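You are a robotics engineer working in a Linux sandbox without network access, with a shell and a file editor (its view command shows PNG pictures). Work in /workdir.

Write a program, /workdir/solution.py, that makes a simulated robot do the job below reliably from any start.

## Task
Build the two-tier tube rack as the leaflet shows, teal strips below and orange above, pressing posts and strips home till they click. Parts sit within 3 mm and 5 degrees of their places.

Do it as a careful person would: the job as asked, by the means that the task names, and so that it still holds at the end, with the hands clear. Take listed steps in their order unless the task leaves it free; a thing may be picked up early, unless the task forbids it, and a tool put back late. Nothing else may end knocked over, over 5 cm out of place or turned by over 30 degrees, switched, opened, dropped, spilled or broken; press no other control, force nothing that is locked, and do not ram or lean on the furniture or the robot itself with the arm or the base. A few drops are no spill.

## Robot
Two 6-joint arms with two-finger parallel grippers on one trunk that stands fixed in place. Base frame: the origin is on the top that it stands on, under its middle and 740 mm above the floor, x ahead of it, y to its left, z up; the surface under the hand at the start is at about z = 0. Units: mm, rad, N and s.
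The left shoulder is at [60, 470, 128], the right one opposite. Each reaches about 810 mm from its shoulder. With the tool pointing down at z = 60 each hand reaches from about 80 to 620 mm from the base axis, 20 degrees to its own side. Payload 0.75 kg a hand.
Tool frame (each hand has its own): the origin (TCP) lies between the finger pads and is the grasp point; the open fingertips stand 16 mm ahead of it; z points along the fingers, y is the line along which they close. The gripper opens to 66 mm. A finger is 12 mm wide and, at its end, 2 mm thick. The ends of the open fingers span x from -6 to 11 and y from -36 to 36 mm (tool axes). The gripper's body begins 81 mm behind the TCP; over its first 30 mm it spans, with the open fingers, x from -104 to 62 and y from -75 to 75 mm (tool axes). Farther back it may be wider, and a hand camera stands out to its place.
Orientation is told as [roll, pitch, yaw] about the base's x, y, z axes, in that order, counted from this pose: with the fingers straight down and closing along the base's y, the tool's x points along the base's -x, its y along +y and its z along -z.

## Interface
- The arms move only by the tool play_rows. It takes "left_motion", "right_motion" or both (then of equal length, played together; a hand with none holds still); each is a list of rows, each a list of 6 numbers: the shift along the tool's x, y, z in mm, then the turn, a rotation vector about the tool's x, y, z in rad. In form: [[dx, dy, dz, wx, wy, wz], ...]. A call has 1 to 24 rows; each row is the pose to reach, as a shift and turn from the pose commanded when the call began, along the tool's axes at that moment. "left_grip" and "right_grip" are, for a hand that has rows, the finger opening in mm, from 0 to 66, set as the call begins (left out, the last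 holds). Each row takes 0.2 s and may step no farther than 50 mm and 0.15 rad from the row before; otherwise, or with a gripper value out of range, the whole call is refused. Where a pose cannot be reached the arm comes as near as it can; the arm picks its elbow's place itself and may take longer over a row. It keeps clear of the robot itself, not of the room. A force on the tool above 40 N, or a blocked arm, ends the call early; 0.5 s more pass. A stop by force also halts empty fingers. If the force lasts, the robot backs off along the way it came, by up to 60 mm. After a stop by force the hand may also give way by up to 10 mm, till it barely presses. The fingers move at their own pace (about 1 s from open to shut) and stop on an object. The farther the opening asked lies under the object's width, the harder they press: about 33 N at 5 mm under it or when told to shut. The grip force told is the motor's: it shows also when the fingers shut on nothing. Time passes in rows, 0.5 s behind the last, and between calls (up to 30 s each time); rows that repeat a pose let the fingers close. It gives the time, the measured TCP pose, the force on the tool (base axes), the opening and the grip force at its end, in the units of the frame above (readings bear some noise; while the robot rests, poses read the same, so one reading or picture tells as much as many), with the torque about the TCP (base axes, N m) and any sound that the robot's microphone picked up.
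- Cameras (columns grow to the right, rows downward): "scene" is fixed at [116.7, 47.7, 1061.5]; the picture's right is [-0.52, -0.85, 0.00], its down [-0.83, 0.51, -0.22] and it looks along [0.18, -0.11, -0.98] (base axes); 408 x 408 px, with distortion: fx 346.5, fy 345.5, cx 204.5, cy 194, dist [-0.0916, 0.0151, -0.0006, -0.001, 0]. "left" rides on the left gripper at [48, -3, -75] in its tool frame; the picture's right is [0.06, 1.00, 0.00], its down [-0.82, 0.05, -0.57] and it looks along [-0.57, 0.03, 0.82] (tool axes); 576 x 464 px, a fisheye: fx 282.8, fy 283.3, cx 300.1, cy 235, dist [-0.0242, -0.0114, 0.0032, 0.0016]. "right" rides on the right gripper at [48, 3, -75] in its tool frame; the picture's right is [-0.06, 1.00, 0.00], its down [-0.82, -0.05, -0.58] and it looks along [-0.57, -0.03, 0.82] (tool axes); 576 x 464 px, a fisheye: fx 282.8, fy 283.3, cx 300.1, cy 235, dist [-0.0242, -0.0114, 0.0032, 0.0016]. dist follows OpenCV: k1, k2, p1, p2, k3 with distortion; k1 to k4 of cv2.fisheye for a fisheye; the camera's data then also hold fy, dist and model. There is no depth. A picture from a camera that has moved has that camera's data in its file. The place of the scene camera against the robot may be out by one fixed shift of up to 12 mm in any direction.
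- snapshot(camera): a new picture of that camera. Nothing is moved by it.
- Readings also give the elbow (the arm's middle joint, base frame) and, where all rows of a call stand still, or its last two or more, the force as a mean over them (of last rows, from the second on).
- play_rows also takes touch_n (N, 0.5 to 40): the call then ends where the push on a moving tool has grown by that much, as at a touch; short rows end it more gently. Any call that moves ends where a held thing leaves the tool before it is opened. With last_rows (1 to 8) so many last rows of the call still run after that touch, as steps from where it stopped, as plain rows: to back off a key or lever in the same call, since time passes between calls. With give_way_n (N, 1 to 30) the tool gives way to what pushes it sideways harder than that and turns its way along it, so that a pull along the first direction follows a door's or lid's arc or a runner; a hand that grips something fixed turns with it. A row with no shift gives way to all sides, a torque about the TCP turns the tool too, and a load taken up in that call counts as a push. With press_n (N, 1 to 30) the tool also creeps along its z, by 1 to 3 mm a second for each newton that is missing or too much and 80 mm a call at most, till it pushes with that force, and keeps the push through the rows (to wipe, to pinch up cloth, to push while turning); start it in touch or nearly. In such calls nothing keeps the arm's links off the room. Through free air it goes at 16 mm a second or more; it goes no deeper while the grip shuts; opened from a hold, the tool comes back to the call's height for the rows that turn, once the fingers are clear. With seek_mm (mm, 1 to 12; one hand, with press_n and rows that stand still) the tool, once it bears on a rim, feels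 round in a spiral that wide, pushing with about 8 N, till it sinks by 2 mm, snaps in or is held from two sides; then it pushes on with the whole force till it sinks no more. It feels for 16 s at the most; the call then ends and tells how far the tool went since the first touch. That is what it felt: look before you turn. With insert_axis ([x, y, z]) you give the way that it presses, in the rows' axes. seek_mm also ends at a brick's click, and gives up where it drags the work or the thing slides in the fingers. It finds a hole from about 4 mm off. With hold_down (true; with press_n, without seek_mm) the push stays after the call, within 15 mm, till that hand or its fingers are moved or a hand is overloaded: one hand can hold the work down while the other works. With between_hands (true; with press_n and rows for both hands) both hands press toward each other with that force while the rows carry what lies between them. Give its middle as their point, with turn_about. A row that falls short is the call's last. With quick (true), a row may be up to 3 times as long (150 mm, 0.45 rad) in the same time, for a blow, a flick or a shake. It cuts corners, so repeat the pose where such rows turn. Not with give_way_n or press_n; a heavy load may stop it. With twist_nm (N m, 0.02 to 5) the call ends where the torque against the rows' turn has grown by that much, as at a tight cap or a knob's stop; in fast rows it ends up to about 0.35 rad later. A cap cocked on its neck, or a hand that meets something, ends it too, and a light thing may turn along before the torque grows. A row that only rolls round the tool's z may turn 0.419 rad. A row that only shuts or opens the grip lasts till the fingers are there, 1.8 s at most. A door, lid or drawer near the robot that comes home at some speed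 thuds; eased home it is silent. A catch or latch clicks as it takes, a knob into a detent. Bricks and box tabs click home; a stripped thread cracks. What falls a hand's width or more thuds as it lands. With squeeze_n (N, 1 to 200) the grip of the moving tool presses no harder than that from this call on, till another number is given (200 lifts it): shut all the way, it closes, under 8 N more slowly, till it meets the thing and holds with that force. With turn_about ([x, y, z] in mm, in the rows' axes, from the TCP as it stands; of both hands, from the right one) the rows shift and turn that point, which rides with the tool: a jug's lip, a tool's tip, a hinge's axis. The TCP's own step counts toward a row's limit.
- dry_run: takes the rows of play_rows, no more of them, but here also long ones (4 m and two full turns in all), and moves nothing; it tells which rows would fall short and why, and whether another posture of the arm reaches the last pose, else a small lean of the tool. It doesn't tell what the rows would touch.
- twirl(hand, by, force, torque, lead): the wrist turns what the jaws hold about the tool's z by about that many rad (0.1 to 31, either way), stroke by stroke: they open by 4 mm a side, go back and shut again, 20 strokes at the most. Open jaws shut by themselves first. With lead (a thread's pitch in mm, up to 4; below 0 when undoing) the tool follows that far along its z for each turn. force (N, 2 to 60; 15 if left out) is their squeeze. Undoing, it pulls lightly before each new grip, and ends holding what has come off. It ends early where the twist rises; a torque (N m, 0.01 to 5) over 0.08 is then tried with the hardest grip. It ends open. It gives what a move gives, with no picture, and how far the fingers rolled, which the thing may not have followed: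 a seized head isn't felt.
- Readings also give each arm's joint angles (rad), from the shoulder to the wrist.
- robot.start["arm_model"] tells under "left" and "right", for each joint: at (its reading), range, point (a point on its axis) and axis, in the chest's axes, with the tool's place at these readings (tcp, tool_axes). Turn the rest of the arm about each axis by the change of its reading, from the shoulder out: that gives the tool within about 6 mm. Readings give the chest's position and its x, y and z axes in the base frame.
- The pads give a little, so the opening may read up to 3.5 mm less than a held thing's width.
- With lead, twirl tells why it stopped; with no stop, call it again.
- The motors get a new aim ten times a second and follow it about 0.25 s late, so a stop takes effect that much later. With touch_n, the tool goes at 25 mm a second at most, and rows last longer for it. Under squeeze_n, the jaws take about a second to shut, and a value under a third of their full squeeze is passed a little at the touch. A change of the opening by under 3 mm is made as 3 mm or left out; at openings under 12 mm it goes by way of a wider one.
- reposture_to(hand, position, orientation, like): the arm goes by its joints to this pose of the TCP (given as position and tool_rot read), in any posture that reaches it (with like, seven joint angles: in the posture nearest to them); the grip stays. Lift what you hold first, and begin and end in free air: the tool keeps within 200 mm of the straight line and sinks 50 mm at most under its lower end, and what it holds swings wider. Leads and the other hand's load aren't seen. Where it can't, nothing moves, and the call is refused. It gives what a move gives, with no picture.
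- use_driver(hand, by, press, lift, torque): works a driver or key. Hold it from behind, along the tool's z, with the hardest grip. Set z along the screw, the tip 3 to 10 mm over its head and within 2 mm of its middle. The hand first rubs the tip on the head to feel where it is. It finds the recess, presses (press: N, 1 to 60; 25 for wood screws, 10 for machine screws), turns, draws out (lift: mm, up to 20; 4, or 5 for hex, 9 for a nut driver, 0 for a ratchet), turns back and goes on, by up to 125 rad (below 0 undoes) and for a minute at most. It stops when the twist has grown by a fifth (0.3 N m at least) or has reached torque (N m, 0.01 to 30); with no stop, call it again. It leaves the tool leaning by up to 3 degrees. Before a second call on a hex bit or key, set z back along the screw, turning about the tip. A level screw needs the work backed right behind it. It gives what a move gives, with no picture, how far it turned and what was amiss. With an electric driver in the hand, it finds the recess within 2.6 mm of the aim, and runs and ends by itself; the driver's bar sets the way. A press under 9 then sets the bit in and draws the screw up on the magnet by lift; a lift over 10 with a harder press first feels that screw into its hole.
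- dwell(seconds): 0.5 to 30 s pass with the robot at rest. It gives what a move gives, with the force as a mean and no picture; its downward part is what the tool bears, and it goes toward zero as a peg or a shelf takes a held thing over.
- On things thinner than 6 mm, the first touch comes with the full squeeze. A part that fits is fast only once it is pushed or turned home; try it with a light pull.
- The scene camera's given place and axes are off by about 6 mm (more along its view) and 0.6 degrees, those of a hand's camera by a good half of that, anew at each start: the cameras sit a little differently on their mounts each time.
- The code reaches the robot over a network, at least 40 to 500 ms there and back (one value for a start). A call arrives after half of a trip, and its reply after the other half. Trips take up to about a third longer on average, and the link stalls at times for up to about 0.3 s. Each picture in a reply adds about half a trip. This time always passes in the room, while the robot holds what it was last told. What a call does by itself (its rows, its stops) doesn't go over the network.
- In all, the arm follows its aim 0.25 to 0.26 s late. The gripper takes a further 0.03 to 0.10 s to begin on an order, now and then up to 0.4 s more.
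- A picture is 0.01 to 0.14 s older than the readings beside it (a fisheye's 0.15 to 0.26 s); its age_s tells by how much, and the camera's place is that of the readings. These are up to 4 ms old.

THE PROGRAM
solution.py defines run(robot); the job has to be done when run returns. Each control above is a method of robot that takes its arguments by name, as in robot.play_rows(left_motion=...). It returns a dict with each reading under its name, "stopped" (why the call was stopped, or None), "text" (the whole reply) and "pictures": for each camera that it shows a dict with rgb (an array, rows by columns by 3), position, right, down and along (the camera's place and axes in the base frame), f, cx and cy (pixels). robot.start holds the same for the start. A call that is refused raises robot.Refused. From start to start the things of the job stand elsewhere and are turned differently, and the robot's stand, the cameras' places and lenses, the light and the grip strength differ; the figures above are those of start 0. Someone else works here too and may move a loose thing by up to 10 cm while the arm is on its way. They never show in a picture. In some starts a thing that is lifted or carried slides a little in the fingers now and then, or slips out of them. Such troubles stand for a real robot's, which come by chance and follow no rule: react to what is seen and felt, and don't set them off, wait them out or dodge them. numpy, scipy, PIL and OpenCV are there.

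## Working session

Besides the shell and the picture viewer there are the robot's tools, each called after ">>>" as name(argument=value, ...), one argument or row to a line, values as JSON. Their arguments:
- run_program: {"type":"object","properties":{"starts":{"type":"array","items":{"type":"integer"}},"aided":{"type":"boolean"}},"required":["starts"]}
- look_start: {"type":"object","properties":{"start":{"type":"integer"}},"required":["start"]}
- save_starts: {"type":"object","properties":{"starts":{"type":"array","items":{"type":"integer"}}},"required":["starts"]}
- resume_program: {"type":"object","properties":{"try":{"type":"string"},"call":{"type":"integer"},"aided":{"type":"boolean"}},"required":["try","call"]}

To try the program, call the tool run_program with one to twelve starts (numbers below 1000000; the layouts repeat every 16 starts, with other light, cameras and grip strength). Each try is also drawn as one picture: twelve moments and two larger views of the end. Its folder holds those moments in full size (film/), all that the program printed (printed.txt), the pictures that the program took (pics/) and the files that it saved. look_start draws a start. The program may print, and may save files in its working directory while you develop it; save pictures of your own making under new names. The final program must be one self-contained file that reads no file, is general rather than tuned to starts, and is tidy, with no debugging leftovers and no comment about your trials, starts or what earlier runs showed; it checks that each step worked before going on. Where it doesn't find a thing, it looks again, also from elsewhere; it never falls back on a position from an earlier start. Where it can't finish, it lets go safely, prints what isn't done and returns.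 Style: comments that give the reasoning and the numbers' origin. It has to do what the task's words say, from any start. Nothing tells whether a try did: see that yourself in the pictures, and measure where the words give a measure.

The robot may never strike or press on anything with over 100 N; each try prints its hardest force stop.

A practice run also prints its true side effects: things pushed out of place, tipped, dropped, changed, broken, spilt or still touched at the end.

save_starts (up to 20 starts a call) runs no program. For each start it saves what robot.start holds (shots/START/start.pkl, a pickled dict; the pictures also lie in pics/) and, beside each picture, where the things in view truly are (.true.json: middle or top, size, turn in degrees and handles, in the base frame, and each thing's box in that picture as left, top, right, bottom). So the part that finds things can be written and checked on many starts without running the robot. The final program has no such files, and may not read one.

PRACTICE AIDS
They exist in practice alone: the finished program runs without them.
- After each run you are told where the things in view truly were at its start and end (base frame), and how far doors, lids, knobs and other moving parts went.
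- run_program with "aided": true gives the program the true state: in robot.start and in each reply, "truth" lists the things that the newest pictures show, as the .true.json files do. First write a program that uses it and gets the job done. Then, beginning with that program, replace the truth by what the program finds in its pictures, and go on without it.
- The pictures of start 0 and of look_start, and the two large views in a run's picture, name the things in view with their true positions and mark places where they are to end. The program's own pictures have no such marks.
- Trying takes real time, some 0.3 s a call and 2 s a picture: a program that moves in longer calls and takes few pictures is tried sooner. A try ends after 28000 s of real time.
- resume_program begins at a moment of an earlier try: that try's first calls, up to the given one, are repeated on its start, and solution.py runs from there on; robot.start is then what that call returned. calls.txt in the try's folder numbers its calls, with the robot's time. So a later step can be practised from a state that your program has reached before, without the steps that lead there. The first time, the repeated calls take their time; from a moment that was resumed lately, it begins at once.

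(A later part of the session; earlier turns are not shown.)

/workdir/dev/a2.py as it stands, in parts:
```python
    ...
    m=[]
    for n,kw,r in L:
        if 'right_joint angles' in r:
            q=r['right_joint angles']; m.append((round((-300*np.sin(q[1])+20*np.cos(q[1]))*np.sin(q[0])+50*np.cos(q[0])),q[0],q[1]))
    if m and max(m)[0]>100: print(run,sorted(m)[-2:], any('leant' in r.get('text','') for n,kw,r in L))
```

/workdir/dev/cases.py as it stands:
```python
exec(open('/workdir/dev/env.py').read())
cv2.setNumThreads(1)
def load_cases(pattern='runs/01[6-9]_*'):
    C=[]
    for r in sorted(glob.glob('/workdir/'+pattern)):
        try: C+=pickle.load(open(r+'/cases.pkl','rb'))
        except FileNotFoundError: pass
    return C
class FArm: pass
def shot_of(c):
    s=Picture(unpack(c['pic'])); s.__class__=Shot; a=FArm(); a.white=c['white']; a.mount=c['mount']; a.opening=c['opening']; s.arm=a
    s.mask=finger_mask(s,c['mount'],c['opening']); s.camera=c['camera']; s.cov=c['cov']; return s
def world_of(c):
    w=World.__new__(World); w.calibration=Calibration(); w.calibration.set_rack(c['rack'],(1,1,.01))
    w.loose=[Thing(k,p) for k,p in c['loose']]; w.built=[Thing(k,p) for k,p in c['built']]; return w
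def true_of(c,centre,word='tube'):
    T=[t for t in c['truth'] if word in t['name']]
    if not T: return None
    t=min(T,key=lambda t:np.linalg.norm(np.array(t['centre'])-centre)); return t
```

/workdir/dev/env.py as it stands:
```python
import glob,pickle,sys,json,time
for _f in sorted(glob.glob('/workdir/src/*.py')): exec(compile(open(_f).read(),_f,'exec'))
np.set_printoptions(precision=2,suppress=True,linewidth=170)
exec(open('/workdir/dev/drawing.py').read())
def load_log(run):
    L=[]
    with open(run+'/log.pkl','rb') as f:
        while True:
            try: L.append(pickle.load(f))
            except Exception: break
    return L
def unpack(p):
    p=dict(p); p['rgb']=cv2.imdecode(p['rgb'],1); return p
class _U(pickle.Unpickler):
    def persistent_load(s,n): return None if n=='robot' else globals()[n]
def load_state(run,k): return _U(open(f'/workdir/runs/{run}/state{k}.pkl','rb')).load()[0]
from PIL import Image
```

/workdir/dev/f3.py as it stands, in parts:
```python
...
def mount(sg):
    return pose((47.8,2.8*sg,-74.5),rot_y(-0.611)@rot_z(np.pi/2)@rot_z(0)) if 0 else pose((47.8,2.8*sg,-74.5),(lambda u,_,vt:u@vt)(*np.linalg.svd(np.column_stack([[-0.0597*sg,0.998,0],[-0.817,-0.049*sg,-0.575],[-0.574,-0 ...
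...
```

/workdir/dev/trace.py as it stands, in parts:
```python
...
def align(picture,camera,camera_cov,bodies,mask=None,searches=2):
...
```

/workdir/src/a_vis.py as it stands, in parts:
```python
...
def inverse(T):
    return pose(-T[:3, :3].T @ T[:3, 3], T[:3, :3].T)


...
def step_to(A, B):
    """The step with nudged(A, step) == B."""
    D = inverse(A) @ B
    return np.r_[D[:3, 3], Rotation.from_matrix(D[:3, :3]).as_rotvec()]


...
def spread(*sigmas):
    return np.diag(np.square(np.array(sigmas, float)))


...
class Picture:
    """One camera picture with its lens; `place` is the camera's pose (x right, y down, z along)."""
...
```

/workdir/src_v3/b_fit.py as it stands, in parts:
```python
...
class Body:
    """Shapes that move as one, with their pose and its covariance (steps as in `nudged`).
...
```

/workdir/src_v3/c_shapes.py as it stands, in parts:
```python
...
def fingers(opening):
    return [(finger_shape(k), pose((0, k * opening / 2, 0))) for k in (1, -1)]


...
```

```bash
cd /workdir && cat src/f_plan.py
```

```text
# ---------------------------------------------------------------- keeping clear

def disc(radius):
    return cv2.getStructuringElement(cv2.MORPH_ELLIPSE, (2 * int(radius / CELL) + 1,) * 2)


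def cells_of(points):
    return np.clip(np.rint((points[..., :2] - GROUND[0, 0]) / CELL).astype(int), 0, np.array(GROUND.shape[:2]) - 1)


def paint(heights, a, b, half):
    """Raises the heights within `half` of the line from a to b to that line."""
    a, b = np.asarray(a, float), np.asarray(b, float)
    low, high = cells_of(np.minimum(a, b) - half), cells_of(np.maximum(a, b) + half) + 1
    window = np.s_[low[0]:high[0], low[1]:high[1]]
    offset, along = GROUND[window] - a[:2], (b - a)[:2]
    share = np.clip(offset @ along / (along @ along + 1e-6), 0, 1)
    near = np.linalg.norm(offset - share[..., None] * along, axis=-1) <= half
    heights[window] = np.maximum(heights[window], near * (a[2] + share * (b[2] - a[2])))


def paint_thing(heights, kind, place):
    half = LENGTH[kind] / 2
    if abs(place[2, 0]) > 0.8:
        top = apply(place, np.sign(place[2, 0]) * half * X)
        paint(heights, top, top, 7)
    elif kind in RODS:
        paint(heights, *apply(place, [(-half, 0, 0), (half, 0, 0)]) + 5 * Z, 5.5)
    else:
        low = (half - 9, 9.5, RAIL_TOP) if kind == "rail" else (half - 9, 9.5, 8.1)
        high = (PIN_Y, 3, 34) if kind == "rail" else (23, 5, 13.7)
        for x, width, top in (low, high):
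            paint(heights, *apply(place, [(-x, 0, top), (x, 0, top)]), width)


def furniture(views):
    """The heights of walls, leaflet and the robot's own feet, and where wood (cradles, post block) stands."""
    bare, wood, seen = np.zeros((3,) + GROUND.shape[:2], np.float32)
    for view in views:
        _, red, blue, valid = np.moveaxis(cv2.blur(view.image, (5, 5)), -1, 0)
        valid = valid > 0.99
        bare[view.crop] += valid & ((red + blue < -0.06) & (red - blue < 0.2) | (red > 0.45))   # or an orange strip
        wood[view.crop] += valid & (red > 0.1) & (blue < -0.25) & (red < 0.45)
        seen[view.crop] += valid
    bare = cv2.morphologyEx((bare > 0.3 * seen).astype(np.uint8), cv2.MORPH_OPEN, disc(8))
    bare = cv2.morphologyEx(bare, cv2.MORPH_CLOSE, disc(16)) > 0
    wood = cv2.morphologyEx((wood > 0.45 * seen).astype(np.uint8), cv2.MORPH_OPEN, disc(6))
    x, y = np.moveaxis(GROUND, -1, 0)
    # Where the green table ends ahead, a leaflet leans back; where it ends at a side, something tall stands.
    last_x = np.where(bare, x, 520).max(0, initial=520)
    heights = np.clip(1.6 * (x - last_x), 0, 300).astype(np.float32)
    heights[y < np.where(bare, y, -570).min(1, keepdims=True, initial=-570)] = 600
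    heights[(y > 530) & (x > 250)] = 350
    paint(heights, (0, 0, 600), (-60, 0, 600), 50)      # the pole between the arms
    for side in SIGN:
        foot = shoulder_of(side) * [1, 1, 0]
        paint(heights, foot + 14 * Z, foot + 14 * Z, 108)
        paint(heights, foot + 85 * Z, foot + 85 * Z, 100)
        paint(heights, foot + 170 * Z, foot + 170 * Z - 60 * X, 62)
    return heights, cv2.morphologyEx(wood, cv2.MORPH_CLOSE, disc(10)) > 0


class Relief:
    """The heights of all that stands on the table, widened by 2, 8 and 20 mm. Going straight up is always free."""

    def __init__(self, heights):
        self.levels = [cv2.dilate(heights, disc(radius)) for radius in (2, 8, 20)]

    def depths(self, points):
        """For each set of points, how far its deepest one is under each of the three reliefs."""
        at = cells_of(points)
        at = at[..., 0] * GROUND.shape[1] + at[..., 1]
        return [np.maximum(level.ravel()[at] - np.maximum(points[..., 2], 0), 0).max(-1) for level in self.levels]

    def cost(self, points):
        touch, close, near = self.depths(points)
        return (6 * np.minimum(touch / 2, 1) + 0.3 * np.minimum(touch, 60) + 2 * np.minimum(close / 8, 1)
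                + np.minimum(near / 20, 1) + 0.8 * np.maximum(0.5 - points[..., 2].min(-1), 0))


def hand_points(opening):
    """Points on the hand, in tool axes, as one hand's camera shows the other. The fingers flare backward."""
    back = np.array([0, 4, 9, 16, 26, 38, 52, 66.0])[:, None]
    parts = [np.hstack([x + dx * back, k * (opening / 2 + y + dy * back), TIP - back])
             for k in (1, -1) for x, dx in ((-1.6, -0.41), (3.3, -0.05), (8.3, 0.31)) for y, dy in ((0, 0.1), (1.7, 0.42))]
    return np.concatenate(parts + [
        grid_of([-19, -6, 8, 21], np.linspace(-75, 75, 12), [-81]),     # the crossbar that the fingers slide on
        grid_of([-19, 21], np.linspace(-75, 75, 7), [-103]),
        grid_of([-36, 38], [-20, 0, 20], [-85, -135]),
        grid_of([-104, -90, -76, -62], [-25, -8, 8, 25], [-107]),       # the housing opposite the camera
        grid_of([-110], [-25, 0, 25], [-130]),
        grid_of([48, 66], [-12, 0, 12], [-66, -88]),                    # the camera
        grid_of([-32, 0, 32], [-34, 34], [-160, -200])])


def arm_points(arm, tools, q, carried):
    """Points carried by the tool, with some under the forearm, for a stack of tool poses and their readings."""
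    elbow = arm.shoulder + UPPER_ARM * pointing(q[:, 0], q[:, 1])
    along = pointing(q[:, 0], q[:, 1] + q[:, 2])
    forearm = elbow[:, None] + np.linspace(100, FOREARM, 7)[:, None] * along[:, None] - 42 * Z
    return np.concatenate([apply(tools, carried), forearm], 1)


def strain(arm, q):
    slack = arm.slack(q)
    return np.where(slack > 0, 3 * np.maximum(1 - slack / 0.2, 0) ** 2, np.inf)


def foot_room(arm, q, carried):
    """The robot keeps its hand, as the readings place it, out of a cylinder round the arm's foot (sized by dry runs)."""
    hands = Rotation.from_euler("ZY", np.c_[q[:, 0], q[:, 1] + q[:, 2]]) * Rotation.from_euler("ZYZ", q[:, 3:])
    wrists = UPPER_ARM * pointing(q[:, 0], q[:, 1]) + FOREARM * pointing(q[:, 0], q[:, 1] + q[:, 2])
    x, y, z = np.moveaxis(wrists[:, None] + (carried + HAND * Z) @ hands.inv().as_matrix(), -1, 0)
    return np.maximum(np.hypot(x, y) - 112, z + arm.shoulder[2] - 87).min(1)


def pose_costs(arm, tools, opening, relief, lift):
    """For tool poses that must be reached from `lift` above: a cost for lack of room and for joints near their ends."""
    q, hand = arm.joints(tools), hand_points(opening)
    cost = np.maximum(strain(arm, q), strain(arm, arm.joints(shifted(tools, lift * Z))))
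    ok = np.isfinite(cost)
    if ok.any():
        cost[ok] += relief.cost(arm_points(arm, tools[ok], q[ok], hand))
    folded = ok & (q[:, 2] > 2)
    if folded.any():
        cost[folded] += 0.06 * np.maximum(18 - foot_room(arm, q[folded], hand), 0) ** 2
    return cost


# ---------------------------------------------------------------- choosing a grasp

# The width of what the fingers close on, and their opening on the way there. A strip's opening is less than its
# whole width, so the fingertips come to rest on its shoulders beside the rib.
SPAN = {"tube": (12, 24), "post": (12, 26), "teal strip": (11.2, 16.5), "orange strip": (11.2, 16.5), "rail": (19.9, 33)}
CROSSWISE_SPAN = (55.6, 66)
LIFT = 45.0     # straight up by this much frees a part from the block, the cradle or the rack


def grasp(tilt, along, depth, height=0.0):
    """The tool in a part's axes: leaning by `tilt`, the fingers' middle line meets (along, 0, height) `depth` behind the tips."""
    R = rot_y(-tilt) @ DOWN
    return pose((along, 0, height) - R @ [3.3, 0, TIP - depth], R)


def crosswise(grasps):
    return np.abs(grasps[..., 0, 1]) > 0.5


def grasps_for(kind):
    """Tool poses in the part's axes, and what speaks against each: leaning, holding off the middle, holding shallowly."""
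    found = []
    if kind == "post":
        # Held near its top, leaning to the side on which the camera still looks down at the rack. At about
        # 29 degrees the camera would look along the post and not see its lower end.
        for lean, depth in grid_of(np.radians([-12, 0, 10, 18, 39, 46, 54, 62]), [2, 9]):
            found.append((grasp(np.pi / 2 - lean, 20 - POST_LENGTH / 2, depth), ((lean - 0.15) / 0.5) ** 2 + 4 * (depth < 5)))
    for tilt in np.radians([0, 10, -10, 20, -20, 30, -30, 40, -40] if kind != "post" else []):
        corner = 5 * abs(np.sin(tilt))      # a leaning fingertip's lower corner is this far under its middle
        if kind == "tube":
            for along, (under, shallow) in [(a, u) for a in (0, 20, -20, 40, -40, 65, -65) for u in ((9, 0), (5.2, 0.5), (3.8, 2))]:
                found.append((grasp(tilt, along, (under - corner) / np.cos(tilt)), (tilt / 0.5) ** 2 + (along / 32) ** 2 + shallow))
        else:
            # A strip is held by its rib, the tips just over its shoulders; a rail by the solid part under its pockets.
            tips, places = (3.0, (0, 14, -14, 28, -28)) if kind == "rail" else (8.7, (0, 10, -10, 18, -18))
            for along in places:
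                found.append((grasp(tilt, along, 0, tips + corner), (tilt / 0.4) ** 2 + (along / 14) ** 2))
            if kind != "rail":      # along a wall there is no room for the crossbar: take the rib by its ends
                found.append((pose(rotation=rot_z(np.pi / 2)) @ grasp(tilt, 0, 0, tips + corner), 3 + (tilt / 0.4) ** 2))
    if kind == "rail":
        found += [(pose(rotation=rot_z(np.pi)) @ G, cost) for G, cost in found]
    return np.array([G for G, _ in found]), np.array([cost for _, cost in found])


def turns_for(kind):
    """The turns that leave a part as it is, and what speaks against holding it so."""
    ends = [np.eye(3)] if kind == "rail" else [np.eye(3), rot_z(np.pi)]
    rolls = {"tube": np.radians([0, 9, -9, 18, -18, 27, -27]), "post": np.arange(24) * np.pi / 12}.get(kind, [0.0])
    return (np.array([pose(rotation=rot_x(roll) @ end) for end in ends for roll in rolls]),
            np.array([(roll / 0.25) ** 2 * (kind == "tube") for _ in ends for roll in rolls]))


GRASPS = {kind: grasps_for(kind) for kind in PIECES}
TURNS = {kind: turns_for(kind) for kind in PIECES}


def upright(kind, place):
    """A part's place; a lying rod's is rolled so that its z points up."""
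    along = place[:3, 0]
    if kind not in RODS or abs(along[2]) > 0.8:
        return place
    across = unit(np.cross(Z, along))
    return pose(place[:3, 3], np.column_stack([along, across, np.cross(along, across)]))


def holds(arms, kind, place, relief, seated=False):
    """For each arm, and each grasp of a part at this place, the best of the part's equal poses: (costs, poses)."""
    (turns, dislike), grasps = TURNS[kind], GRASPS[kind][0]
    places, found = upright(kind, place) @ turns, {}
    for arm in arms:
        costs = np.full((len(grasps), len(turns)), np.inf)
        # Held crosswise, a strip could tip between the fingers as it is pressed: that only serves to lay it elsewhere.
        for group, (_, opening) in ((~crosswise(grasps), SPAN[kind]), (crosswise(grasps) & (not seated), CROSSWISE_SPAN)):
            if group.any():
                tools = (places[None] @ grasps[group, None]).reshape(-1, 4, 4)
                costs[group] = pose_costs(arm, tools, opening, relief, LIFT).reshape(-1, len(turns)) + dislike
        found[arm] = costs.min(1), places[costs.argmin(1)]
    return found


class Plan:
    """The best way to move a part, given the holds at both ends: the arm, the grasp, and the part's two poses."""

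    def __init__(self, thing, starts, ends, seat=None):
        grasps, dislike = GRASPS[thing.kind]
        costs = {arm: starts[arm][0] + ends[arm][0] + dislike + thing.misses for arm in starts}
        self.arm = min(costs, key=lambda arm: costs[arm].min())
        i = costs[self.arm].argmin()
        self.thing, self.ends, self.seat, self.cost = thing, ends, seat, costs[self.arm][i]
        self.grasp, self.source, self.target = grasps[i], starts[self.arm][1][i], ends[self.arm][1][i]
        self.width, self.opening = CROSSWISE_SPAN if crosswise(self.grasp) else SPAN[thing.kind]


# ---------------------------------------------------------------- ways and viewpoints

def raised(arm, q, by):
    """Readings with the tool higher by so much; where the arm is too short for that, it draws the hand in."""
    T = shifted(arm.true_pose(q), by * Z)
    inward = unit((arm.shoulder - T[:3, 3]) * [1, 1, 0])
    readings = arm.joints(np.array([shifted(T, inward * d) for d in np.arange(0, 200, 4)]))
    return arm.off_wall(np.clip(readings[np.argmax(readings[:, 2] > JOINT_LOW[2])], JOINT_LOW, JOINT_HIGH))


def way_to(arm, goal, relief, carried):
    """Readings that lead up, across and down to the goal, no higher than is needed to stay well clear."""
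    def swept(way):
        return arm_points(arm, np.array([arm.true_pose(q) for q in way]), np.array(way), carried)

    ends = arm.q, goal
    lows = swept(ends)[..., 2].min(1)
    # A longer way also keeps above any lying part (34 mm), for it may have been moved.
    floor = 44 if np.linalg.norm(step_to(*map(arm.true_pose, ends))[:3]) > 120 else 14
    best = None
    for level in np.arange(min(lows), 330, 20):
        up, down = [[raised(arm, q, h) for h in np.linspace(0, level - low, int((level - low) / 30) + 2)]
                    if level > low else [q] for q, low in zip(ends, lows)]
        count = int(np.abs(up[-1] - down[-1]) @ [30, 30, 25, 10, 12, 8]) + 2
        points = swept([arm.off_wall(q) for q in np.linspace(up[-1], down[-1], count)])
        # Near a wall the ends themselves are within the margin; no height helps there.
        _, close, near = relief.depths(points - 14 * Z)
        risk = (close.max() + np.where(near < 150, near, 0).max() + max(floor - points[..., 2].min(), 0)
                + relief.depths(swept(up + down))[0].max())
        if best is None or risk < best[0] - 1:
            # The arm trails its command, so it is given a row's time to reach each corner.
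            best = risk, up[1:] + up[1:][-1:] + arm.swing_way(up[-1], down[-1]) + down[1:][-1:] + down[-2::-1]
        if risk == 0:
            break
    return best[1]


def vantage(arm, points, near, relief, carried, opening, rng, distance, aim):
    """Readings close to `near` at which the camera shows most of the points; each call draws other candidates.

    It is to look along `aim`, the more strictly the longer that is.
    """
    count = 3000
    turns = Rotation.from_rotvec(rng.normal(size=(count, 3)) * rng.uniform(0.02, 0.5, (count, 1))).as_matrix()
    tools = np.tile(np.eye(4), (count, 1, 1))
    tools[:, :3, :3] = turns @ arm.true_pose(near)[:3, :3]
    # The camera sees from 12 degrees on its own side of the tool's z to 25 on the other, and on between the fingers.
    sight = unit(np.column_stack([rng.uniform(-0.7, 0.1, count), rng.normal(0, 0.12, count), np.ones(count)]))
    ranges = distance * rng.uniform(0.8, 1.7, count)
    tools[:, :3, 3] = points.mean(0) - np.einsum("nij,nj->ni", tools[:, :3, :3], sight * ranges[:, None] + arm.mount[:3, 3])
    q = arm.joints(tools)
    ok = arm.slack(q) > 0.02
    if not ok.any():
        return None
    tools, q, ranges = tools[ok], q[ok], ranges[ok]
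    cameras = tools @ arm.mount
    rays = points - cameras[:, None, :3, 3]
    uv = arm.lens.pixels(rays @ cameras[:, :3, :3])
    shown = arm.lens.inside(uv, 22) & (arm.lens.colours(uv, finger_mask(arm.lens, arm.mount, opening - 6)) == 0)
    cost = (14 * (1 - shown.mean(1)) + np.abs(q - near) @ [3, 2, 2, 2.5, 2.5, 1.5] + 2 * ranges / distance + 0.3 * strain(arm, q)
            - unit(rays.mean(1)) @ aim + 5 * relief.cost(arm_points(arm, tools, q, carried) - 22 * Z))
    return q[cost.argmin()]
```

```bash
cd /workdir && grep "candidate post" runs/019_start54/debug.txt | head -8; python3 - <<'E'
exec(open('/workdir/dev/cases.py').read())
C=load_cases('runs/019_start54')
c=[c for c in C if c['n']==225][0]
print([(k,p[:3,3].round()) for k,p in c['loose'] if k!='tube']); print(c['tool'])
ims=[cv2.imdecode(x['pic']['rgb'],1) for x in C if x['n'] in (225,227)]
L=load_log('runs/019_start54'); ims.append(cv2.resize(cv2.imdecode(L[0][2]['pictures']['scene']['rgb'],1),(464,464)))
Image.fromarray(np.hstack(ims)).save('pics/m.png')
E
```

```text
43   candidate post 0.71 0.44 [ 358. -535.   71.]
43   candidate post 0.62 0.29 [263. 151.  71.]
43   candidate post 0.62 0.62 [ 266. -539.   71.]
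43   candidate post 0.61 0.56 [ 311. -536.   71.]
43   candidate post 0.53 0.23 [273. 249.  71.]
43   candidate post 0.5 0.55 [555. 438.  71.]
43   candidate post 0.49 0.38 [334. 247.  71.]
43   candidate post 0.49 0.36 [327. 146.  71.]
[('post', array([ 266., -539.,   71.])), ('post', array([ 311., -536.,   71.])), ('post', array([ 221., -539.,   71.])), ('post', array([555., 438.,  71.])), ('teal strip', array([ 392., -639.,    0.])), ('orange strip', array([587., 263.,   1.])), ('orange strip', array([ 644., -428.,    0.])), ('rail', array([428., 211.,   0.])), ('rail', array([ 396., -384.,    0.]))]
[[  -0.2    -0.98    0.07  418.69]
 [  -0.94    0.18   -0.28 -581.27]
 [   0.26   -0.12   -0.96   75.95]
 [   0.      0.      0.      1.  ]]
```

View /workdir/pics/m.png

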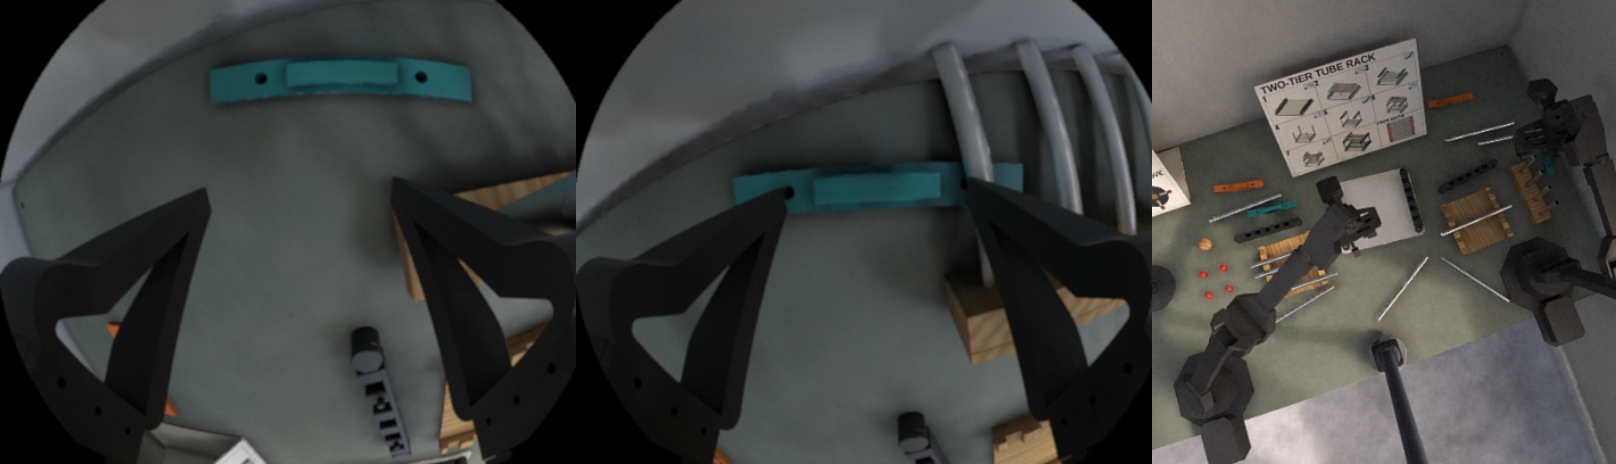

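```bash
cd /workdir && cat dev/s1.py; awk '$1>=236 && $1<=300' runs/019_start50/debug.txt | grep -v "  rod \| sink " | cut -c1-170 | head -50;  python3 - <<'E'
exec(open('/workdir/dev/cases.py').read())
C=[c for c in load_cases('runs/019_start50') if c['what']=='refit' and c['kind']=='teal strip']
print([c['n'] for c in C])
ims=[cv2.imdecode(x['pic']['rgb'],1) for x in C[2:5]]
Image.fromarray(np.hstack(ims)).save('pics/m.png')
E
```

```text
import sys; A=sys.argv[1:]; sys.argv=sys.argv[:1]
exec(open('/workdir/dev/p1.py').read())
for n in A:
    f=f'/tmp/job_{n}.pkl'
    if os.path.exists(f): os.remove(f)
    j=job_of('runs/009_start'+n); cal,shots,truth=survey('runs/009_start'+n)
    base=[t for t in truth if 'base' in t['name']][0]; off=np.r_[cal.rack[:2,3]-base['centre'][:2],0]; E=[]
    for t in j.stock('tube'):
        tr=min([x for x in truth if 'tube' in x['name']],key=lambda x:np.linalg.norm(x['centre']+off-t.place[:3,3])); d=t.place[:3,3]-off-tr['centre']
        E.append([np.hypot(*d[:2]),d[2]])
    E=np.array(E); print(int(n)%16,[len(j.stock(k)) for k in PIECES],'xy',E[:,0].max().round(),'z',E[:,1].round().astype(int),flush=True)
    print('    ',simulate(j),flush=True)
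237       edges 105 0.96
237     refit 0.87 [-0.1  0.7 -0.1] [ 472.4 -234.    -0.1] [-0.6 -1.7]
239     at grasp [ 0.8 -0.5 -0.6] [ 0.  -0.8  6.4] 16.2
240     closed 10.8 33.6 [ 0.9  0.  -0.5]
243     rack 269 0.57 0.53 [-0.1 -0.7  0.9]
243     load  (80, 0.62, 44, array([-0.4,  0. , -0.3, -0.1, -0.9,  0.1])) (80, 0.62, 45, array([-0.3, -0. , -0.5, -0.1, -1. ,  0.1]))
245     rack 78 0.58 0.45 [-0.7 -1.3 -0.6]
245     load SLID (80, 0.48, 24, array([-0. ,  0. , -0.5,  0.2, -0.2,  0. ])) (80, 0.78, 45, array([ 0.9, -0. , -2.5, -0.1,  0.9, -0.1]))
247     rack 42 0.76 0.61 [ 0.9 -0.4 -0.3]
247     load  (80, 0.76, 46, array([ 0.1, -0. , -0.2, -0. , -0.1, -0. ])) (80, 0.79, 47, array([ 0.2, -0. , -0.6, -0. , -0.3, -0. ]))
252     over [0. 0. 0.] [-0.8  0.6 12.2] [-0.9  0.6 11.9]
254       down [-0.9  1.7  9.2] [-0.9  1.7  8.6] [-5.4 -5.7  3.6]
257     rack 41 0.78 0.65 [ 0.2 -0.2 -0.5]
257     load  (80, 0.76, 45, array([-0.2, -0. , -0.2,  0. ,  0.6, -0. ])) (80, 0.75, 45, array([-0.2, -0. , -0.2,  0. ,  0.6, -0. ]))
257     over [-0.  0.  0.] [ 0.5 -1.2 12.9] [ 0.4 -1.2 14. ]
261       down [ 0.2 -1.3  2.2] [ 0.1 -1.3  2.4] [-6.9 -8.2  2.2]
262       press 8 [ 0.3 -1.3  1.9] [ 0.2 -1.3  2. ] [-0.3 -1.1  9. ] False
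263       press 12 [ 0.3 -1.3  1.8] [ 0.2 -1.3  1.9] [-4.1 -4.5 10.4] False
264       press 16 [ 0.2 -1.5  0.5] [ 0.1 -1.5  0.6] [ 4.3  4.3 17.1] True
265       eased [-0.2 -1.9  1. ] [-0.3 -1.9  0.9] [-7.5 -9.9 -1.8] True 10.8
267 teal strip [0.2] left [468.4 257.8   0. ] cost 0.2 seat [105.    0.   30.5] grasp [ 0.  0. -1.] [ 3.3  0.  24.7]
270       edges 114 0.95
270     refit 0.89 [ 0.8  1.8 -0.1] [469.2 259.6  -0.1] [ 0.1 -1.2]
272       edges 114 0.96
272     refit 0.94 [ 0.2 -0.5  0.1] [469.4 259.1   0. ] [ 0.3 -1.6]
277     at grasp [ 1.6 -1.3 -0.4] [ 0.6 -0.7  3. ] 16.2
278     closed 0.0 24.2 [ 1.8 -1.4 -0.6]
279 SETBACK the fingers did not close on the part
284   candidate teal strip 0.96 0.87 [458. 259.   0.]
284   candidate teal strip 0.94 0.51 [ 410. -137.    0.]
284   candidate teal strip 0.52 0.21 [ 403. -146.   -0.]
284   candidate teal strip 0.49 0.21 [ 391. -142.   -0.]
284   candidate teal strip 0.39 0.25 [ 348. -112.   -0.]
284   candidate teal strip 0.36 0.12 [ 392. -166.    0.]
284   candidate teal strip 0.34 0.22 [ 350. -146.    0.]
284 teal strip [0.7] left [457.7 258.6   0. ] cost 0.7 seat [105.    0.   30.5] grasp [-0.2  0.  -1. ] [ 6.   0.  24.8]
287       edges 114 0.98
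287     refit 0.97 [ 0.3  1.2 -0. ] [458.  259.8   0. ] [ 0.7 -0.8]
290       edges 105 0.99
290     refit 0.97 [-1.6  0.2  1. ] [456.4 260.    1. ] [ 0.8 -1.7]
293     at grasp [-0.9 -0.2 -0.8] [2.2 0.7 4.3] 15.8
294     closed 0.0 25.6 [-0.8 -0.7 -0.4]
295 SETBACK the fingers did not close on the part
300   candidate teal strip 0.96 0.88 [465. 258.  -0.]
300   candidate teal strip 0.95 0.48 [ 409. -137.    1.]
300   candidate teal strip 0.51 0.26 [ 408. -143.   -0.]
300   candidate teal strip 0.46 0.19 [ 400. -148.   -0.]
300   candidate teal strip 0.39 0.11 [ 408. -153.   -0.]
300   candidate teal strip 0.37 0.15 [ 324. -146.    0.]
300   candidate teal strip 0.37 0.2 [ 446. -136.   -1.]
[235, 237, 270, 272, 287, 290, 303, 305, 321, 323, 334, 336, 353, 355, 368, 370, 382, 385, 398, 400, 414, 416, 428, 430]
```

View /workdir/pics/m.png

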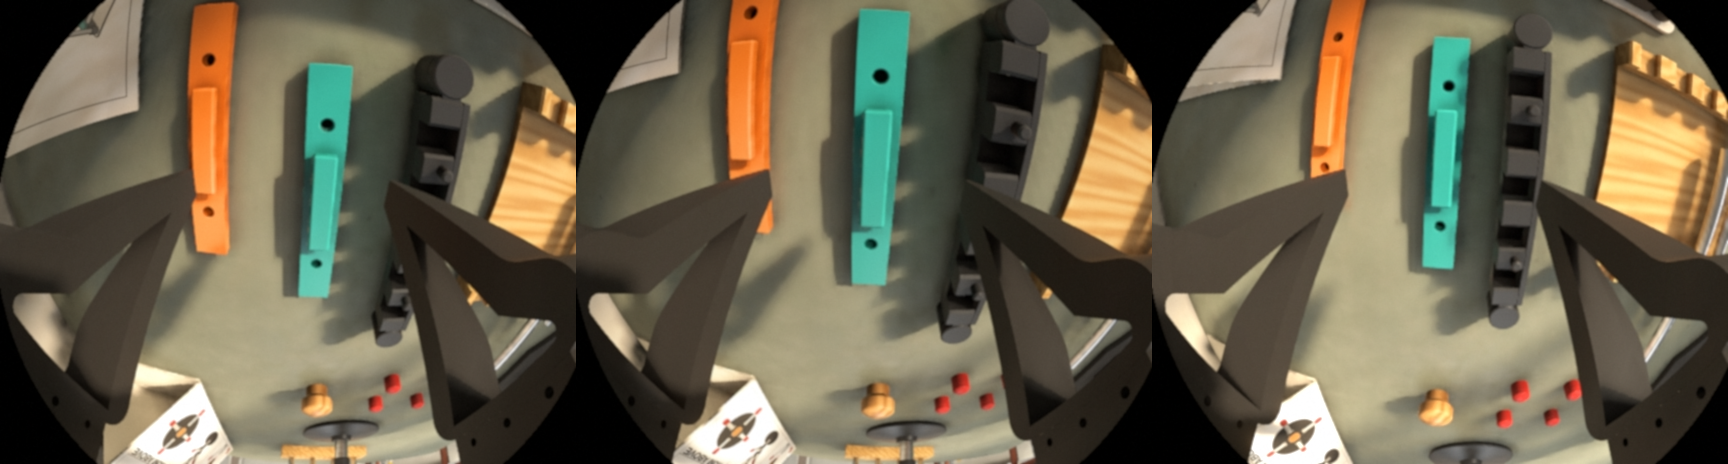

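```bash
cd /workdir && cat src/c_shapes.py | sed -n 95,153p; cat dev/drawing.py | head -30; python3 - <<'E'
exec(open('/workdir/dev/env.py').read())
for run in sorted(glob.glob('runs/019_*')):
    j=load_state(run[5:],0)
    print(run[5:],*[ (step_to(np.eye(4),a.mount@inverse(a.read_mount))[3:]*57).round(1).tolist()+(a.mount[:3,3]-a.read_mount[:3,3]).round(1).tolist() for a in j.arms])
E
awk '$1>=100 && $1<=235' runs/019_start50/debug.txt | grep "closed\|at grasp\|^[0-9]* tube \|STOP\|load" | cut -c1-190 | head -40
```

```text
STRIPS = {hue: strip_shape(hue) for hue in HUE}
TUBE, POST = rod_shape(TUBE_LENGTH), rod_shape(POST_LENGTH)


def rail_place(side, height):
    """A rail on the rack's side +1 or -1, its pockets facing inward."""
    return pose((side * RAIL_X, 0, height), rot_z(0 if side > 0 else np.pi))


def standing_at(x, y):
    """The place of an upright post."""
    return pose((x, y, POST_FOOT + POST_LENGTH / 2), rot_y(-np.pi / 2))


BASE = [(PLATE, pose())] + [(LOWER_RAIL, rail_place(side, PLATE_TOP)) for side in (1, -1)]

# A loose part's own axes: x along it, z up from its underside (a rod's: from its middle line); a rail's
# back wall is on the -y side.
ALONG = pose(rotation=rot_z(-np.pi / 2))
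PIECES = {"tube": [(TUBE, pose(rotation=rot_y(np.pi / 2)))], "post": [(POST, pose(rotation=rot_y(np.pi / 2)))],
          "teal strip": [(STRIPS[TEAL], ALONG)], "orange strip": [(STRIPS[ORANGE], ALONG)],
          "rail": [(UPPER_RAIL, ALONG)]}
LENGTH = {"tube": TUBE_LENGTH, "post": POST_LENGTH, "teal strip": 144.0, "orange strip": 144.0, "rail": 194.0}
RODS = ("tube", "post")
SLEEVES = {kind: [(sleeve_shape(LENGTH[kind]), pose(rotation=rot_y(np.pi / 2)))] for kind in RODS}
# Seen from above, a standing post mirrors the ground around it all the way up; only its top shows well.
STANDING_POST = [(rod_shape(POST_LENGTH, top_only=True), pose(rotation=rot_y(np.pi / 2)))]


# ---------------------------------------------------------------- the fingers
# Tool axes, with y counted from the fingertip's inner edge; triangulated from pictures at several openings.

TIP = 16.0              # the fingertips stand this far ahead of the TCP
FINGER_OUTLINE = np.array([(8.3, 0, TIP), (8.3, 1.7, TIP), (19.2, 25.8, -38.5), (28, 27, -47), (31, 29, -58),
                           (20, 70, -70), (-45, 60, -85), (-45, 12, -85), (-27.1, 7.1, -54), (-1.6, 0, TIP)])
KNUCKLE_OUTLINE = np.array([(20, 7, -39), (28.5, 7, -48), (28.5, 27, -48), (20, 27, -60), (20, 9, -60)])


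def finger_shape(k):
    s, outline = Shape(FINGER), FINGER_OUTLINE * [1, k, 1]
    s.line(outline[0] - 0.5 * X, outline[-1] + 0.5 * X, k * Y, k * Y, 6)
    s.line(outline[-1], 0.15 * outline[-1] + 0.85 * outline[-2], k * Y, k * Y, 24)
    s.line(outline[1], 0.3 * outline[1] + 0.7 * outline[2], -X, -X, 16)
    return s


def fingers(opening):
    return [(finger_shape(k), pose((0, k * opening / 2, 0))) for k in (1, -1)]


def finger_mask(picture, mount, opening):
    """The pixels that the fingers hide, with a margin of 3."""
    mask = np.zeros((picture.height, picture.width), np.uint8)
    for k in (1, -1):
        for outline in (FINGER_OUTLINE, KNUCKLE_OUTLINE):
            corners = (outline + [0, opening / 2, 0]) * [1, k, 1]
            points = np.linspace(corners, np.roll(corners, -1, 0), 8, endpoint=False, axis=1).reshape(-1, 3)
            cv2.fillPoly(mask, [np.rint(picture.pixels(apply(inverse(mount), points))).astype(np.int32)], 1)
    return cv2.dilate(mask, cv2.getStructuringElement(cv2.MORPH_ELLIPSE, (7, 7)))
def draw(pic,cam,bodies,mask=None,sc=2,gain=1.0):
    im=cv2.resize(np.clip((pic.rgb*gain/255),0,1)**0.75*255,None,fx=sc,fy=sc,interpolation=cv2.INTER_CUBIC).clip(0,255).astype('uint8')
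    e=visible_edges(pic,cam,bodies,mask) if bodies else {'uv':[]}
    if len(e['uv']):
        w,o=edge_peaks(edge_strength(pic,e,5)); t,tr=nearest_peaks(w,o,np.zeros(len(w)),1.0)
        for u,a,q in zip(e['uv'],e['across'],tr):
            c=(u+0.5)*sc-0.5; d=a[::-1]*[1,-1]*1.5
            cv2.line(im,tuple(((c-d)*16).astype(int).tolist()),tuple(((c+d)*16).astype(int).tolist()),(0,255,0) if q>0.25 else (255,0,0),1,cv2.LINE_AA,4)
    return im
def tile(ims,out='/workdir/pics/m.png',cols=2):
    h=max(i.shape[0] for i in ims); w=max(i.shape[1] for i in ims)
    W=np.zeros((h*((len(ims)+cols-1)//cols),w*cols,3),'uint8')
    for k,i in enumerate(ims): W[k//cols*h:k//cols*h+i.shape[0],k%cols*w:k%cols*w+i.shape[1]]=i
    cv2.imwrite(out,W[...,::-1])
019_start48 [-0.2, 0.1, 0.2, 1.6, 0.8, -5.9] [0.1, 0.1, -0.1, -5.9, -2.4, 1.6]
019_start49 [0.1, -0.2, -0.1, -2.6, -2.0, 0.5] [0.4, 0.0, -0.3, -6.6, 0.0, 0.9]
019_start50 [0.0, 0.0, 0.0, 0.0, 0.0, 0.0] [0.2, 0.1, -0.1, -3.8, 1.3, 6.3]
019_start51 [-0.1, 0.1, -0.3, -1.7, 1.3, 7.4] [0.3, -0.2, -0.2, -3.8, -0.7, 2.6]
019_start52 [0.1, -0.1, -0.2, 1.4, -2.8, -6.1] [-0.0, -0.0, 0.3, 2.3, -0.0, -1.2]
019_start53 [-0.3, -0.0, 0.0, -1.1, 1.1, -1.1] [0.0, -0.0, 0.1, -1.9, -2.2, 6.2]
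019_start54 [-0.2, -0.1, -0.1, 3.1, -5.3, -3.6] [-0.0, -0.0, 0.1, -0.8, -0.1, 2.9]
019_start57 [-0.1, -0.1, -0.0, 1.7, -1.1, 3.6] [0.1, -0.2, 0.1, 5.2, 4.8, -7.4]
019_start58 [-0.2, 0.0, -0.1, 2.2, -3.3, -7.2] [0.0, 0.2, 0.0, 3.9, -0.5, -1.6]
019_start61 [-0.0, -0.0, -0.2, 4.8, -0.4, -0.5] [-0.3, 0.1, 0.1, 4.0, 1.5, -1.3]
019_start62 [-0.3, -0.0, 0.2, -0.6, -0.8, -2.5] [-0.0, 0.1, -0.0, 1.5, 0.1, 0.2]
019_start63 [0.0, 0.1, -0.2, -4.3, 2.7, 5.2] [0.1, -0.1, -0.4, -1.3, -0.4, -0.3]
103 tube [-1.9  3.2  0.8  0.6  1.1  0.6  3.1 -2.7] left [310.  325.2  21.7] cost 3.1 seat [ 0.   0.  23.6] grasp [-0.2  0.  -1. ] [25.5  0.  12.3]
112     at grasp [ 0.3 -0.2 -0.8] [ 0.7 -1.5  3.5] 24.1
113     closed 10.1 32.6 [ 2.  -0.7 -0.3]
114   #STOP stopped in row 3 (left hand): the held thing left the tool; the commanded pose is now the measured one ['stopped in row 3 (left hand): the held thing left the tool; the commanded
119 tube [ 3.2  0.8  0.6  1.1  0.6  3.1 -2.7 -1.9] left [309.4 327.4  21.5] cost 3.1 seat [ 0.   0.  23.6] grasp [-0.2  0.  -1. ] [25.5  0.  12.3]
129     at grasp [ 0.1 -0.2 -0.5] [0.7 0.3 3.2] 23.8
130     closed 11.2 33.0 [ 0.4 -0.5 -1. ]
133     load  (75, 0.37, 7, array([-0.2,  0.1, -0.8,  0. ,  0.5,  0.1])) (75, 0.39, 7, array([-0.5,  0.1, -2.5,  0. , -0.2,  0.2]))
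135     load  (75, 0.25, 6, array([ 0.1, -0. ,  0.1, -0. , -0. ,  0. ])) (76, 0.24, 6, array([ 0.7, -0.1,  0.4, -0. ,  0.1,  0. ]))
137     load  (75, 0.33, 6, array([ 0. ,  0. , -0.1,  0. ,  0. ,  0. ])) (75, 0.29, 5, array([ 1.4, -0. ,  4.5, -0. , -0. , -0. ]))
139     load  (75, 0.28, 7, array([0. , 0. , 0.1, 0. , 0.1, 0. ])) (76, 0.34, 7, array([0.3, 0. , 1.6, 0. , 1. , 0. ]))
149 tube [ 5.6  3.4  3.   3.5  3.   4.9 -0.8] right [ 527.1 -264.    19.8] cost 4.4 seat [  0.  -28.   23.6] grasp [-0.2  0.  -1. ] [25.5  0.  12.3]
161     at grasp [1.3 0.6 0.3] [-4.3 -1.7 -2.7] 23.8
162     closed 11.2 33.2 [1.9 1.6 1.6]
166     load  (61, 0.38, 12, array([ 0.6,  0.2,  0.5,  0. , -0.6, -0.3])) (61, 0.41, 12, array([-0.1,  0.2, -0.9,  0. , -1.7, -0.3]))
168     load  (61, 0.62, 16, array([-0. , -0. , -0. , -0.1, -0. , -0. ])) (63, 0.57, 15, array([ 1. ,  0.1, -5. ,  0.1, -2.3, -0.1]))
180 tube [5.5 3.  2.5 3.  2.5 5.3] left [209.3  -4.9   8.8] cost 2.5 seat [ 0.  28.  23.6] grasp [ 0.  0. -1.] [ 3.3  0.  10.8]
189     at grasp [ 0.5 -2.1  0.1] [ 0.2 -1.8  3.1] 24.1
190     closed 11.2 33.3 [ 0.2 -0.6 -1.3]
194     load  (68, 0.43, 7, array([-0. , -0.1,  0.1,  0. ,  0. ,  0. ])) (69, 0.43, 8, array([ 0.1, -0.1,  2.4,  0. , -1.1,  0. ]))
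195   #STOP stopped in row 5 (left hand): the held thing left the tool; the commanded pose is now the measured one ['stopped in row 5 (left hand): the held thing left the tool; the commanded
200 tube [6.  4.  4.  3.5 5.6 0.8] right [382.1 -25.9  28.6] cost 5.8 seat [ 0.  28.  23.6] grasp [-0.2  0.  -1. ] [-14.5   0.   12.3]
213     at grasp [ 0.3  1.1 -0.5] [ 0.8 -0.3 -4.3] 24.5
214     closed 11.2 32.1 [-0.2  2.   0.3]
217     load  (77, 0.53, 16, array([ 0.1,  0.3,  0.1,  0.1, -0.1,  0.4])) (79, 0.59, 17, array([ 1.2,  0.4, -3.2,  0.2, -1.6,  0.4]))
219     load  (77, 0.53, 16, array([-0., -0., -0., -0., -0., -0.])) (79, 0.54, 17, array([ 0. ,  0. , -3.9,  0. , -2.1, -0. ]))
```

```bash
cd /workdir && cat > dev/v15.py <<'E'
exec(open('/workdir/dev/env.py').read())
cv2.setNumThreads(1)
for run in sorted(glob.glob('runs/01[89]_*'))[int(sys.argv[1])::2]:
    j=load_state(run[5:],0); L=load_log(run)[:45]
    for a in j.arms:
        pics=[(r['pictures'][a.side],r[a.side+'_grip_width']) for n,kw,r in L if a.side in (r.get('pictures') or {})][:7]
        R=[]
        for p,o in pics:
            body = Body(fingers(o), inverse(a.read_mount), spread(4, 4, 4, 0.005, 0.005, 0.005), carried=True)
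            align(Picture(unpack(p)), np.eye(4), np.zeros((6, 6)), [body], searches=3)
            R.append(np.r_[inverse(body.place)[:3,3]-a.read_mount[:3,3],body.support])
        R=np.array(R); m=np.median(R[:,:3],0)
        print(run[5:],a.side[0],m.round(1),'dev',np.abs(R[:,:3]-m).max(1).round(1),'sup',R[:,3].round(2))
E
(python3 dev/v15.py 0 > /tmp/o0 & python3 dev/v15.py 1 > /tmp/o1; wait); cat /tmp/o0 /tmp/o1 | sed 's/_start/ /; s/  */ /g'
```

```text
Traceback (most recent call last):
  File "/workdir/dev/v15.py", line 6, in <module>
    pics=[(r['pictures'][a.side],r[a.side+'_grip_width']) for n,kw,r in L if a.side in (r.get('pictures') or {})][:7]
                                 ~^^^^^^^^^^^^^^^^^^^^^^
KeyError: 'left_grip_width'
Traceback (most recent call last):
  File "/workdir/dev/v15.py", line 6, in <module>
    pics=[(r['pictures'][a.side],r[a.side+'_grip_width']) for n,kw,r in L if a.side in (r.get('pictures') or {})][:7]
                                 ~^^^^^^^^^^^^^^^^^^^^^^
KeyError: 'left_grip_width'
```

```bash
cd /workdir && python3 - <<'E'
s=open('dev/v15.py').read()
s=s.replace("""        pics=[(r['pictures'][a.side],r[a.side+'_grip_width']) for n,kw,r in L if a.side in (r.get('pictures') or {})][:7]
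""","""        pics=[]
        for n,kw,r in L:
            o=r.get(a.side+'_grip_width') or o
            if a.side in (r.get('pictures') or {}): pics.append((r['pictures'][a.side],o))
        pics=pics[:7]
""")
open('dev/v15.py','w').write(s)
E
(python3 dev/v15.py 0 > /tmp/o0 & python3 dev/v15.py 1 > /tmp/o1; wait); cat /tmp/o0 /tmp/o1 | sed 's/_start/ /; s/  */ /g; s/0\.\([0-9]\)/.\1/g'
```

```text
018 0 l [ 4.4 2. -.8] dev [.1 .1 .1 .1 0. 0. .1] sup [.84 .89 .78 .98 .9 .92 .99]
018 0 r [ 5.7 -1.1 -1.8] dev [.1 .1 .1 .1 0. .1 .1] sup [.98 .97 .91 .98 .74 .9 1. ]
018 2 l [ .5 2.1 -1.2] dev [.1 .1 .1 .1 0. .1 0. ] sup [.89 .98 .97 .97 .98 .96 .99]
018 2 r [ 3.4 -.6 -2.4] dev [.1 .1 .1 0. .1 .1 0. ] sup [1. .97 .87 1. .98 .96 .99]
018 36 l [1.5 1.9 0. ] dev [0. 0. 0. .1 .2 .1 .1] sup [.96 .95 .95 .96 .84 .92 .98]
018 36 r [ 1.9 5.2 -3.4] dev [.1 .1 .1 0. 0. .1 .1] sup [.91 .97 .92 .99 .96 .88 1. ]
018 7 l [ 2.6 1.6 -2. ] dev [0. .1 0. 0. .1 .1 .1] sup [.92 .97 .96 .99 .92 .96 1. ]
018 7 r [-.4 7.9 -2.6] dev [.1 0. .1 .1 0. .1 .1] sup [.87 .92 .98 .96 .99 .93 .99]
019 48 l [ 1.6 .8 -5.9] dev [0. .1 .1 0. .1 .1 .1] sup [.91 .85 .89 .98 .9 .93 .98]
019 48 r [-5.9 -2.4 1.6] dev [0. .1 .1 .1 .1 0. .2] sup [.93 .96 .89 .99 .78 .95 .97]
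019 50 l [-4.9 4.3 6.6] dev [.1 0. .2 .1 .1 .2 .2] sup [.65 .74 .66 .87 .85 .86 .96]
019 50 r [-3.8 1.3 6.4] dev [.1 .1 .1 0. .1 0. .1] sup [.91 .95 1. .97 .84 .93 .99]
019 52 l [ 1.4 -2.7 -6.1] dev [.1 0. .1 0. .1 0. .1] sup [1. .95 .98 .93 .88 .96 .97]
019 52 r [ 2.3 -0. -1.1] dev [0. .1 .1 0. .1 .1 0. ] sup [.98 .98 .97 .99 .93 .88 1. ]
019 54 l [ 3. -5.4 -3.7] dev [.1 0. 0. .1 .1 .1 0. ] sup [.84 .77 .98 .93 .91 .96 .97]
019 54 r [-.8 -.1 2.9] dev [0. .2 .1 .2 .1 .1 .1] sup [.89 .95 .97 .99 .86 .86 .97]
019 58 l [ 2.2 -3.3 -7.1] dev [.1 .1 0. .1 0. .1 .1] sup [.83 1. .89 .95 .89 .96 1. ]
019 58 r [ 3.9 -.4 -1.5] dev [.1 .1 .1 .1 .2 .1 0. ] sup [.88 .96 .86 .96 .91 .89 1. ]
019 62 l [-.6 -.8 -2.4] dev [0. .1 0. .1 0. .1 0. ] sup [.9 .99 .91 1. .91 .89 .99]
019 62 r [1.5 .1 .2] dev [.1 .1 .2 0. 0. 0. 0. ] sup [.91 .96 .92 .98 .95 .97 1. ]
018 11 l [ 1.8 -2.3 -4.6] dev [0. .1 .2 .1 .1 .1 .1] sup [.84 .97 .88 .95 .95 .95 .98]
018 11 r [-6.4 -1.7 3. ] dev [.1 .1 .1 0. 0. 0. .1] sup [.93 .97 .98 .99 .99 .96 .99]
018 33 l [ 5.1 -1.4 -2.8] dev [.3 .1 0. 0. 0. 0. 0. ] sup [.71 .99 .91 .98 .96 .99 .99]
018 33 r [ 7.1 3.6 -8.1] dev [.1 0. 0. .1 .1 .1 .1] sup [.96 .97 .97 .99 .91 .97 .99]
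018 6 l [ 5.4 -.1 2.2] dev [.1 0. .1 0. .2 .1 0. ] sup [.83 .89 .93 .91 .9 .93 .98]
018 6 r [-2.9 -0. 2.5] dev [.1 .1 .1 0. .1 .1 .1] sup [.93 .93 .96 1. .8 .87 .99]
018 8 l [-.7 .6 -.4] dev [0. .1 .1 .1 0. 0. 0. ] sup [.97 .96 .91 .96 .95 .96 .99]
018 8 r [ 2. 1.3 -3.1] dev [.2 .2 .1 .1 .1 .1 0. ] sup [.87 .93 .93 1. .96 .93 .99]
019 49 l [-2.6 -2. .7] dev [.2 0. .1 .1 .1 .1 .1] sup [.75 .96 .82 .95 .96 .99 1. ]
019 49 r [-6.6 .1 .9] dev [.1 .1 .2 0. .2 .1 0. ] sup [.86 .99 .99 .9 .87 .97 1. ]
019 51 l [-1.7 1.3 7.5] dev [.1 .1 .1 .1 .1 0. .1] sup [.77 .9 .85 .87 .91 .93 1. ]
019 51 r [-3.8 -.7 2.7] dev [.1 .1 0. .1 .1 .2 .1] sup [1. .97 .97 .98 .93 .9 .99]
019 53 l [-1.1 1. -1.1] dev [.1 0. 0. 0. 0. 0. 0. ] sup [.82 1. .97 1. .98 .99 .98]
019 53 r [-1.9 -2.2 6.2] dev [0. .2 .1 0. 0. 0. 0. ] sup [.95 .92 .93 1. .95 .95 1. ]
019 57 l [ 1.7 -1.1 3.7] dev [.1 0. .1 0. 0. 0. 0. ] sup [.97 .97 .75 .89 .93 .95 .99]
019 57 r [ 5.3 4.9 -7.4] dev [.1 .1 .1 .1 0. .1 0. ] sup [.95 .97 .95 .99 .93 .93 .99]
019 61 l [ 4.9 -.3 -.5] dev [.1 .1 .1 .2 0. 0. .1] sup [1. .96 .79 .93 .92 .92 .99]
019 61 r [ 4. 1.5 -1.3] dev [.1 .1 .1 .2 .1 .1 0. ] sup [.98 .97 .92 1. .86 .93 1. ]
019 63 l [-4.3 2.7 5.2] dev [0. .2 .1 0. .1 .1 .2] sup [.87 .87 .95 .96 .96 .9 .97]
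019 63 r [-1.3 -.4 -.2] dev [.1 .1 .2 0. 0. .1 .1] sup [.97 .9 .79 .98 .93 .93 .99]
```

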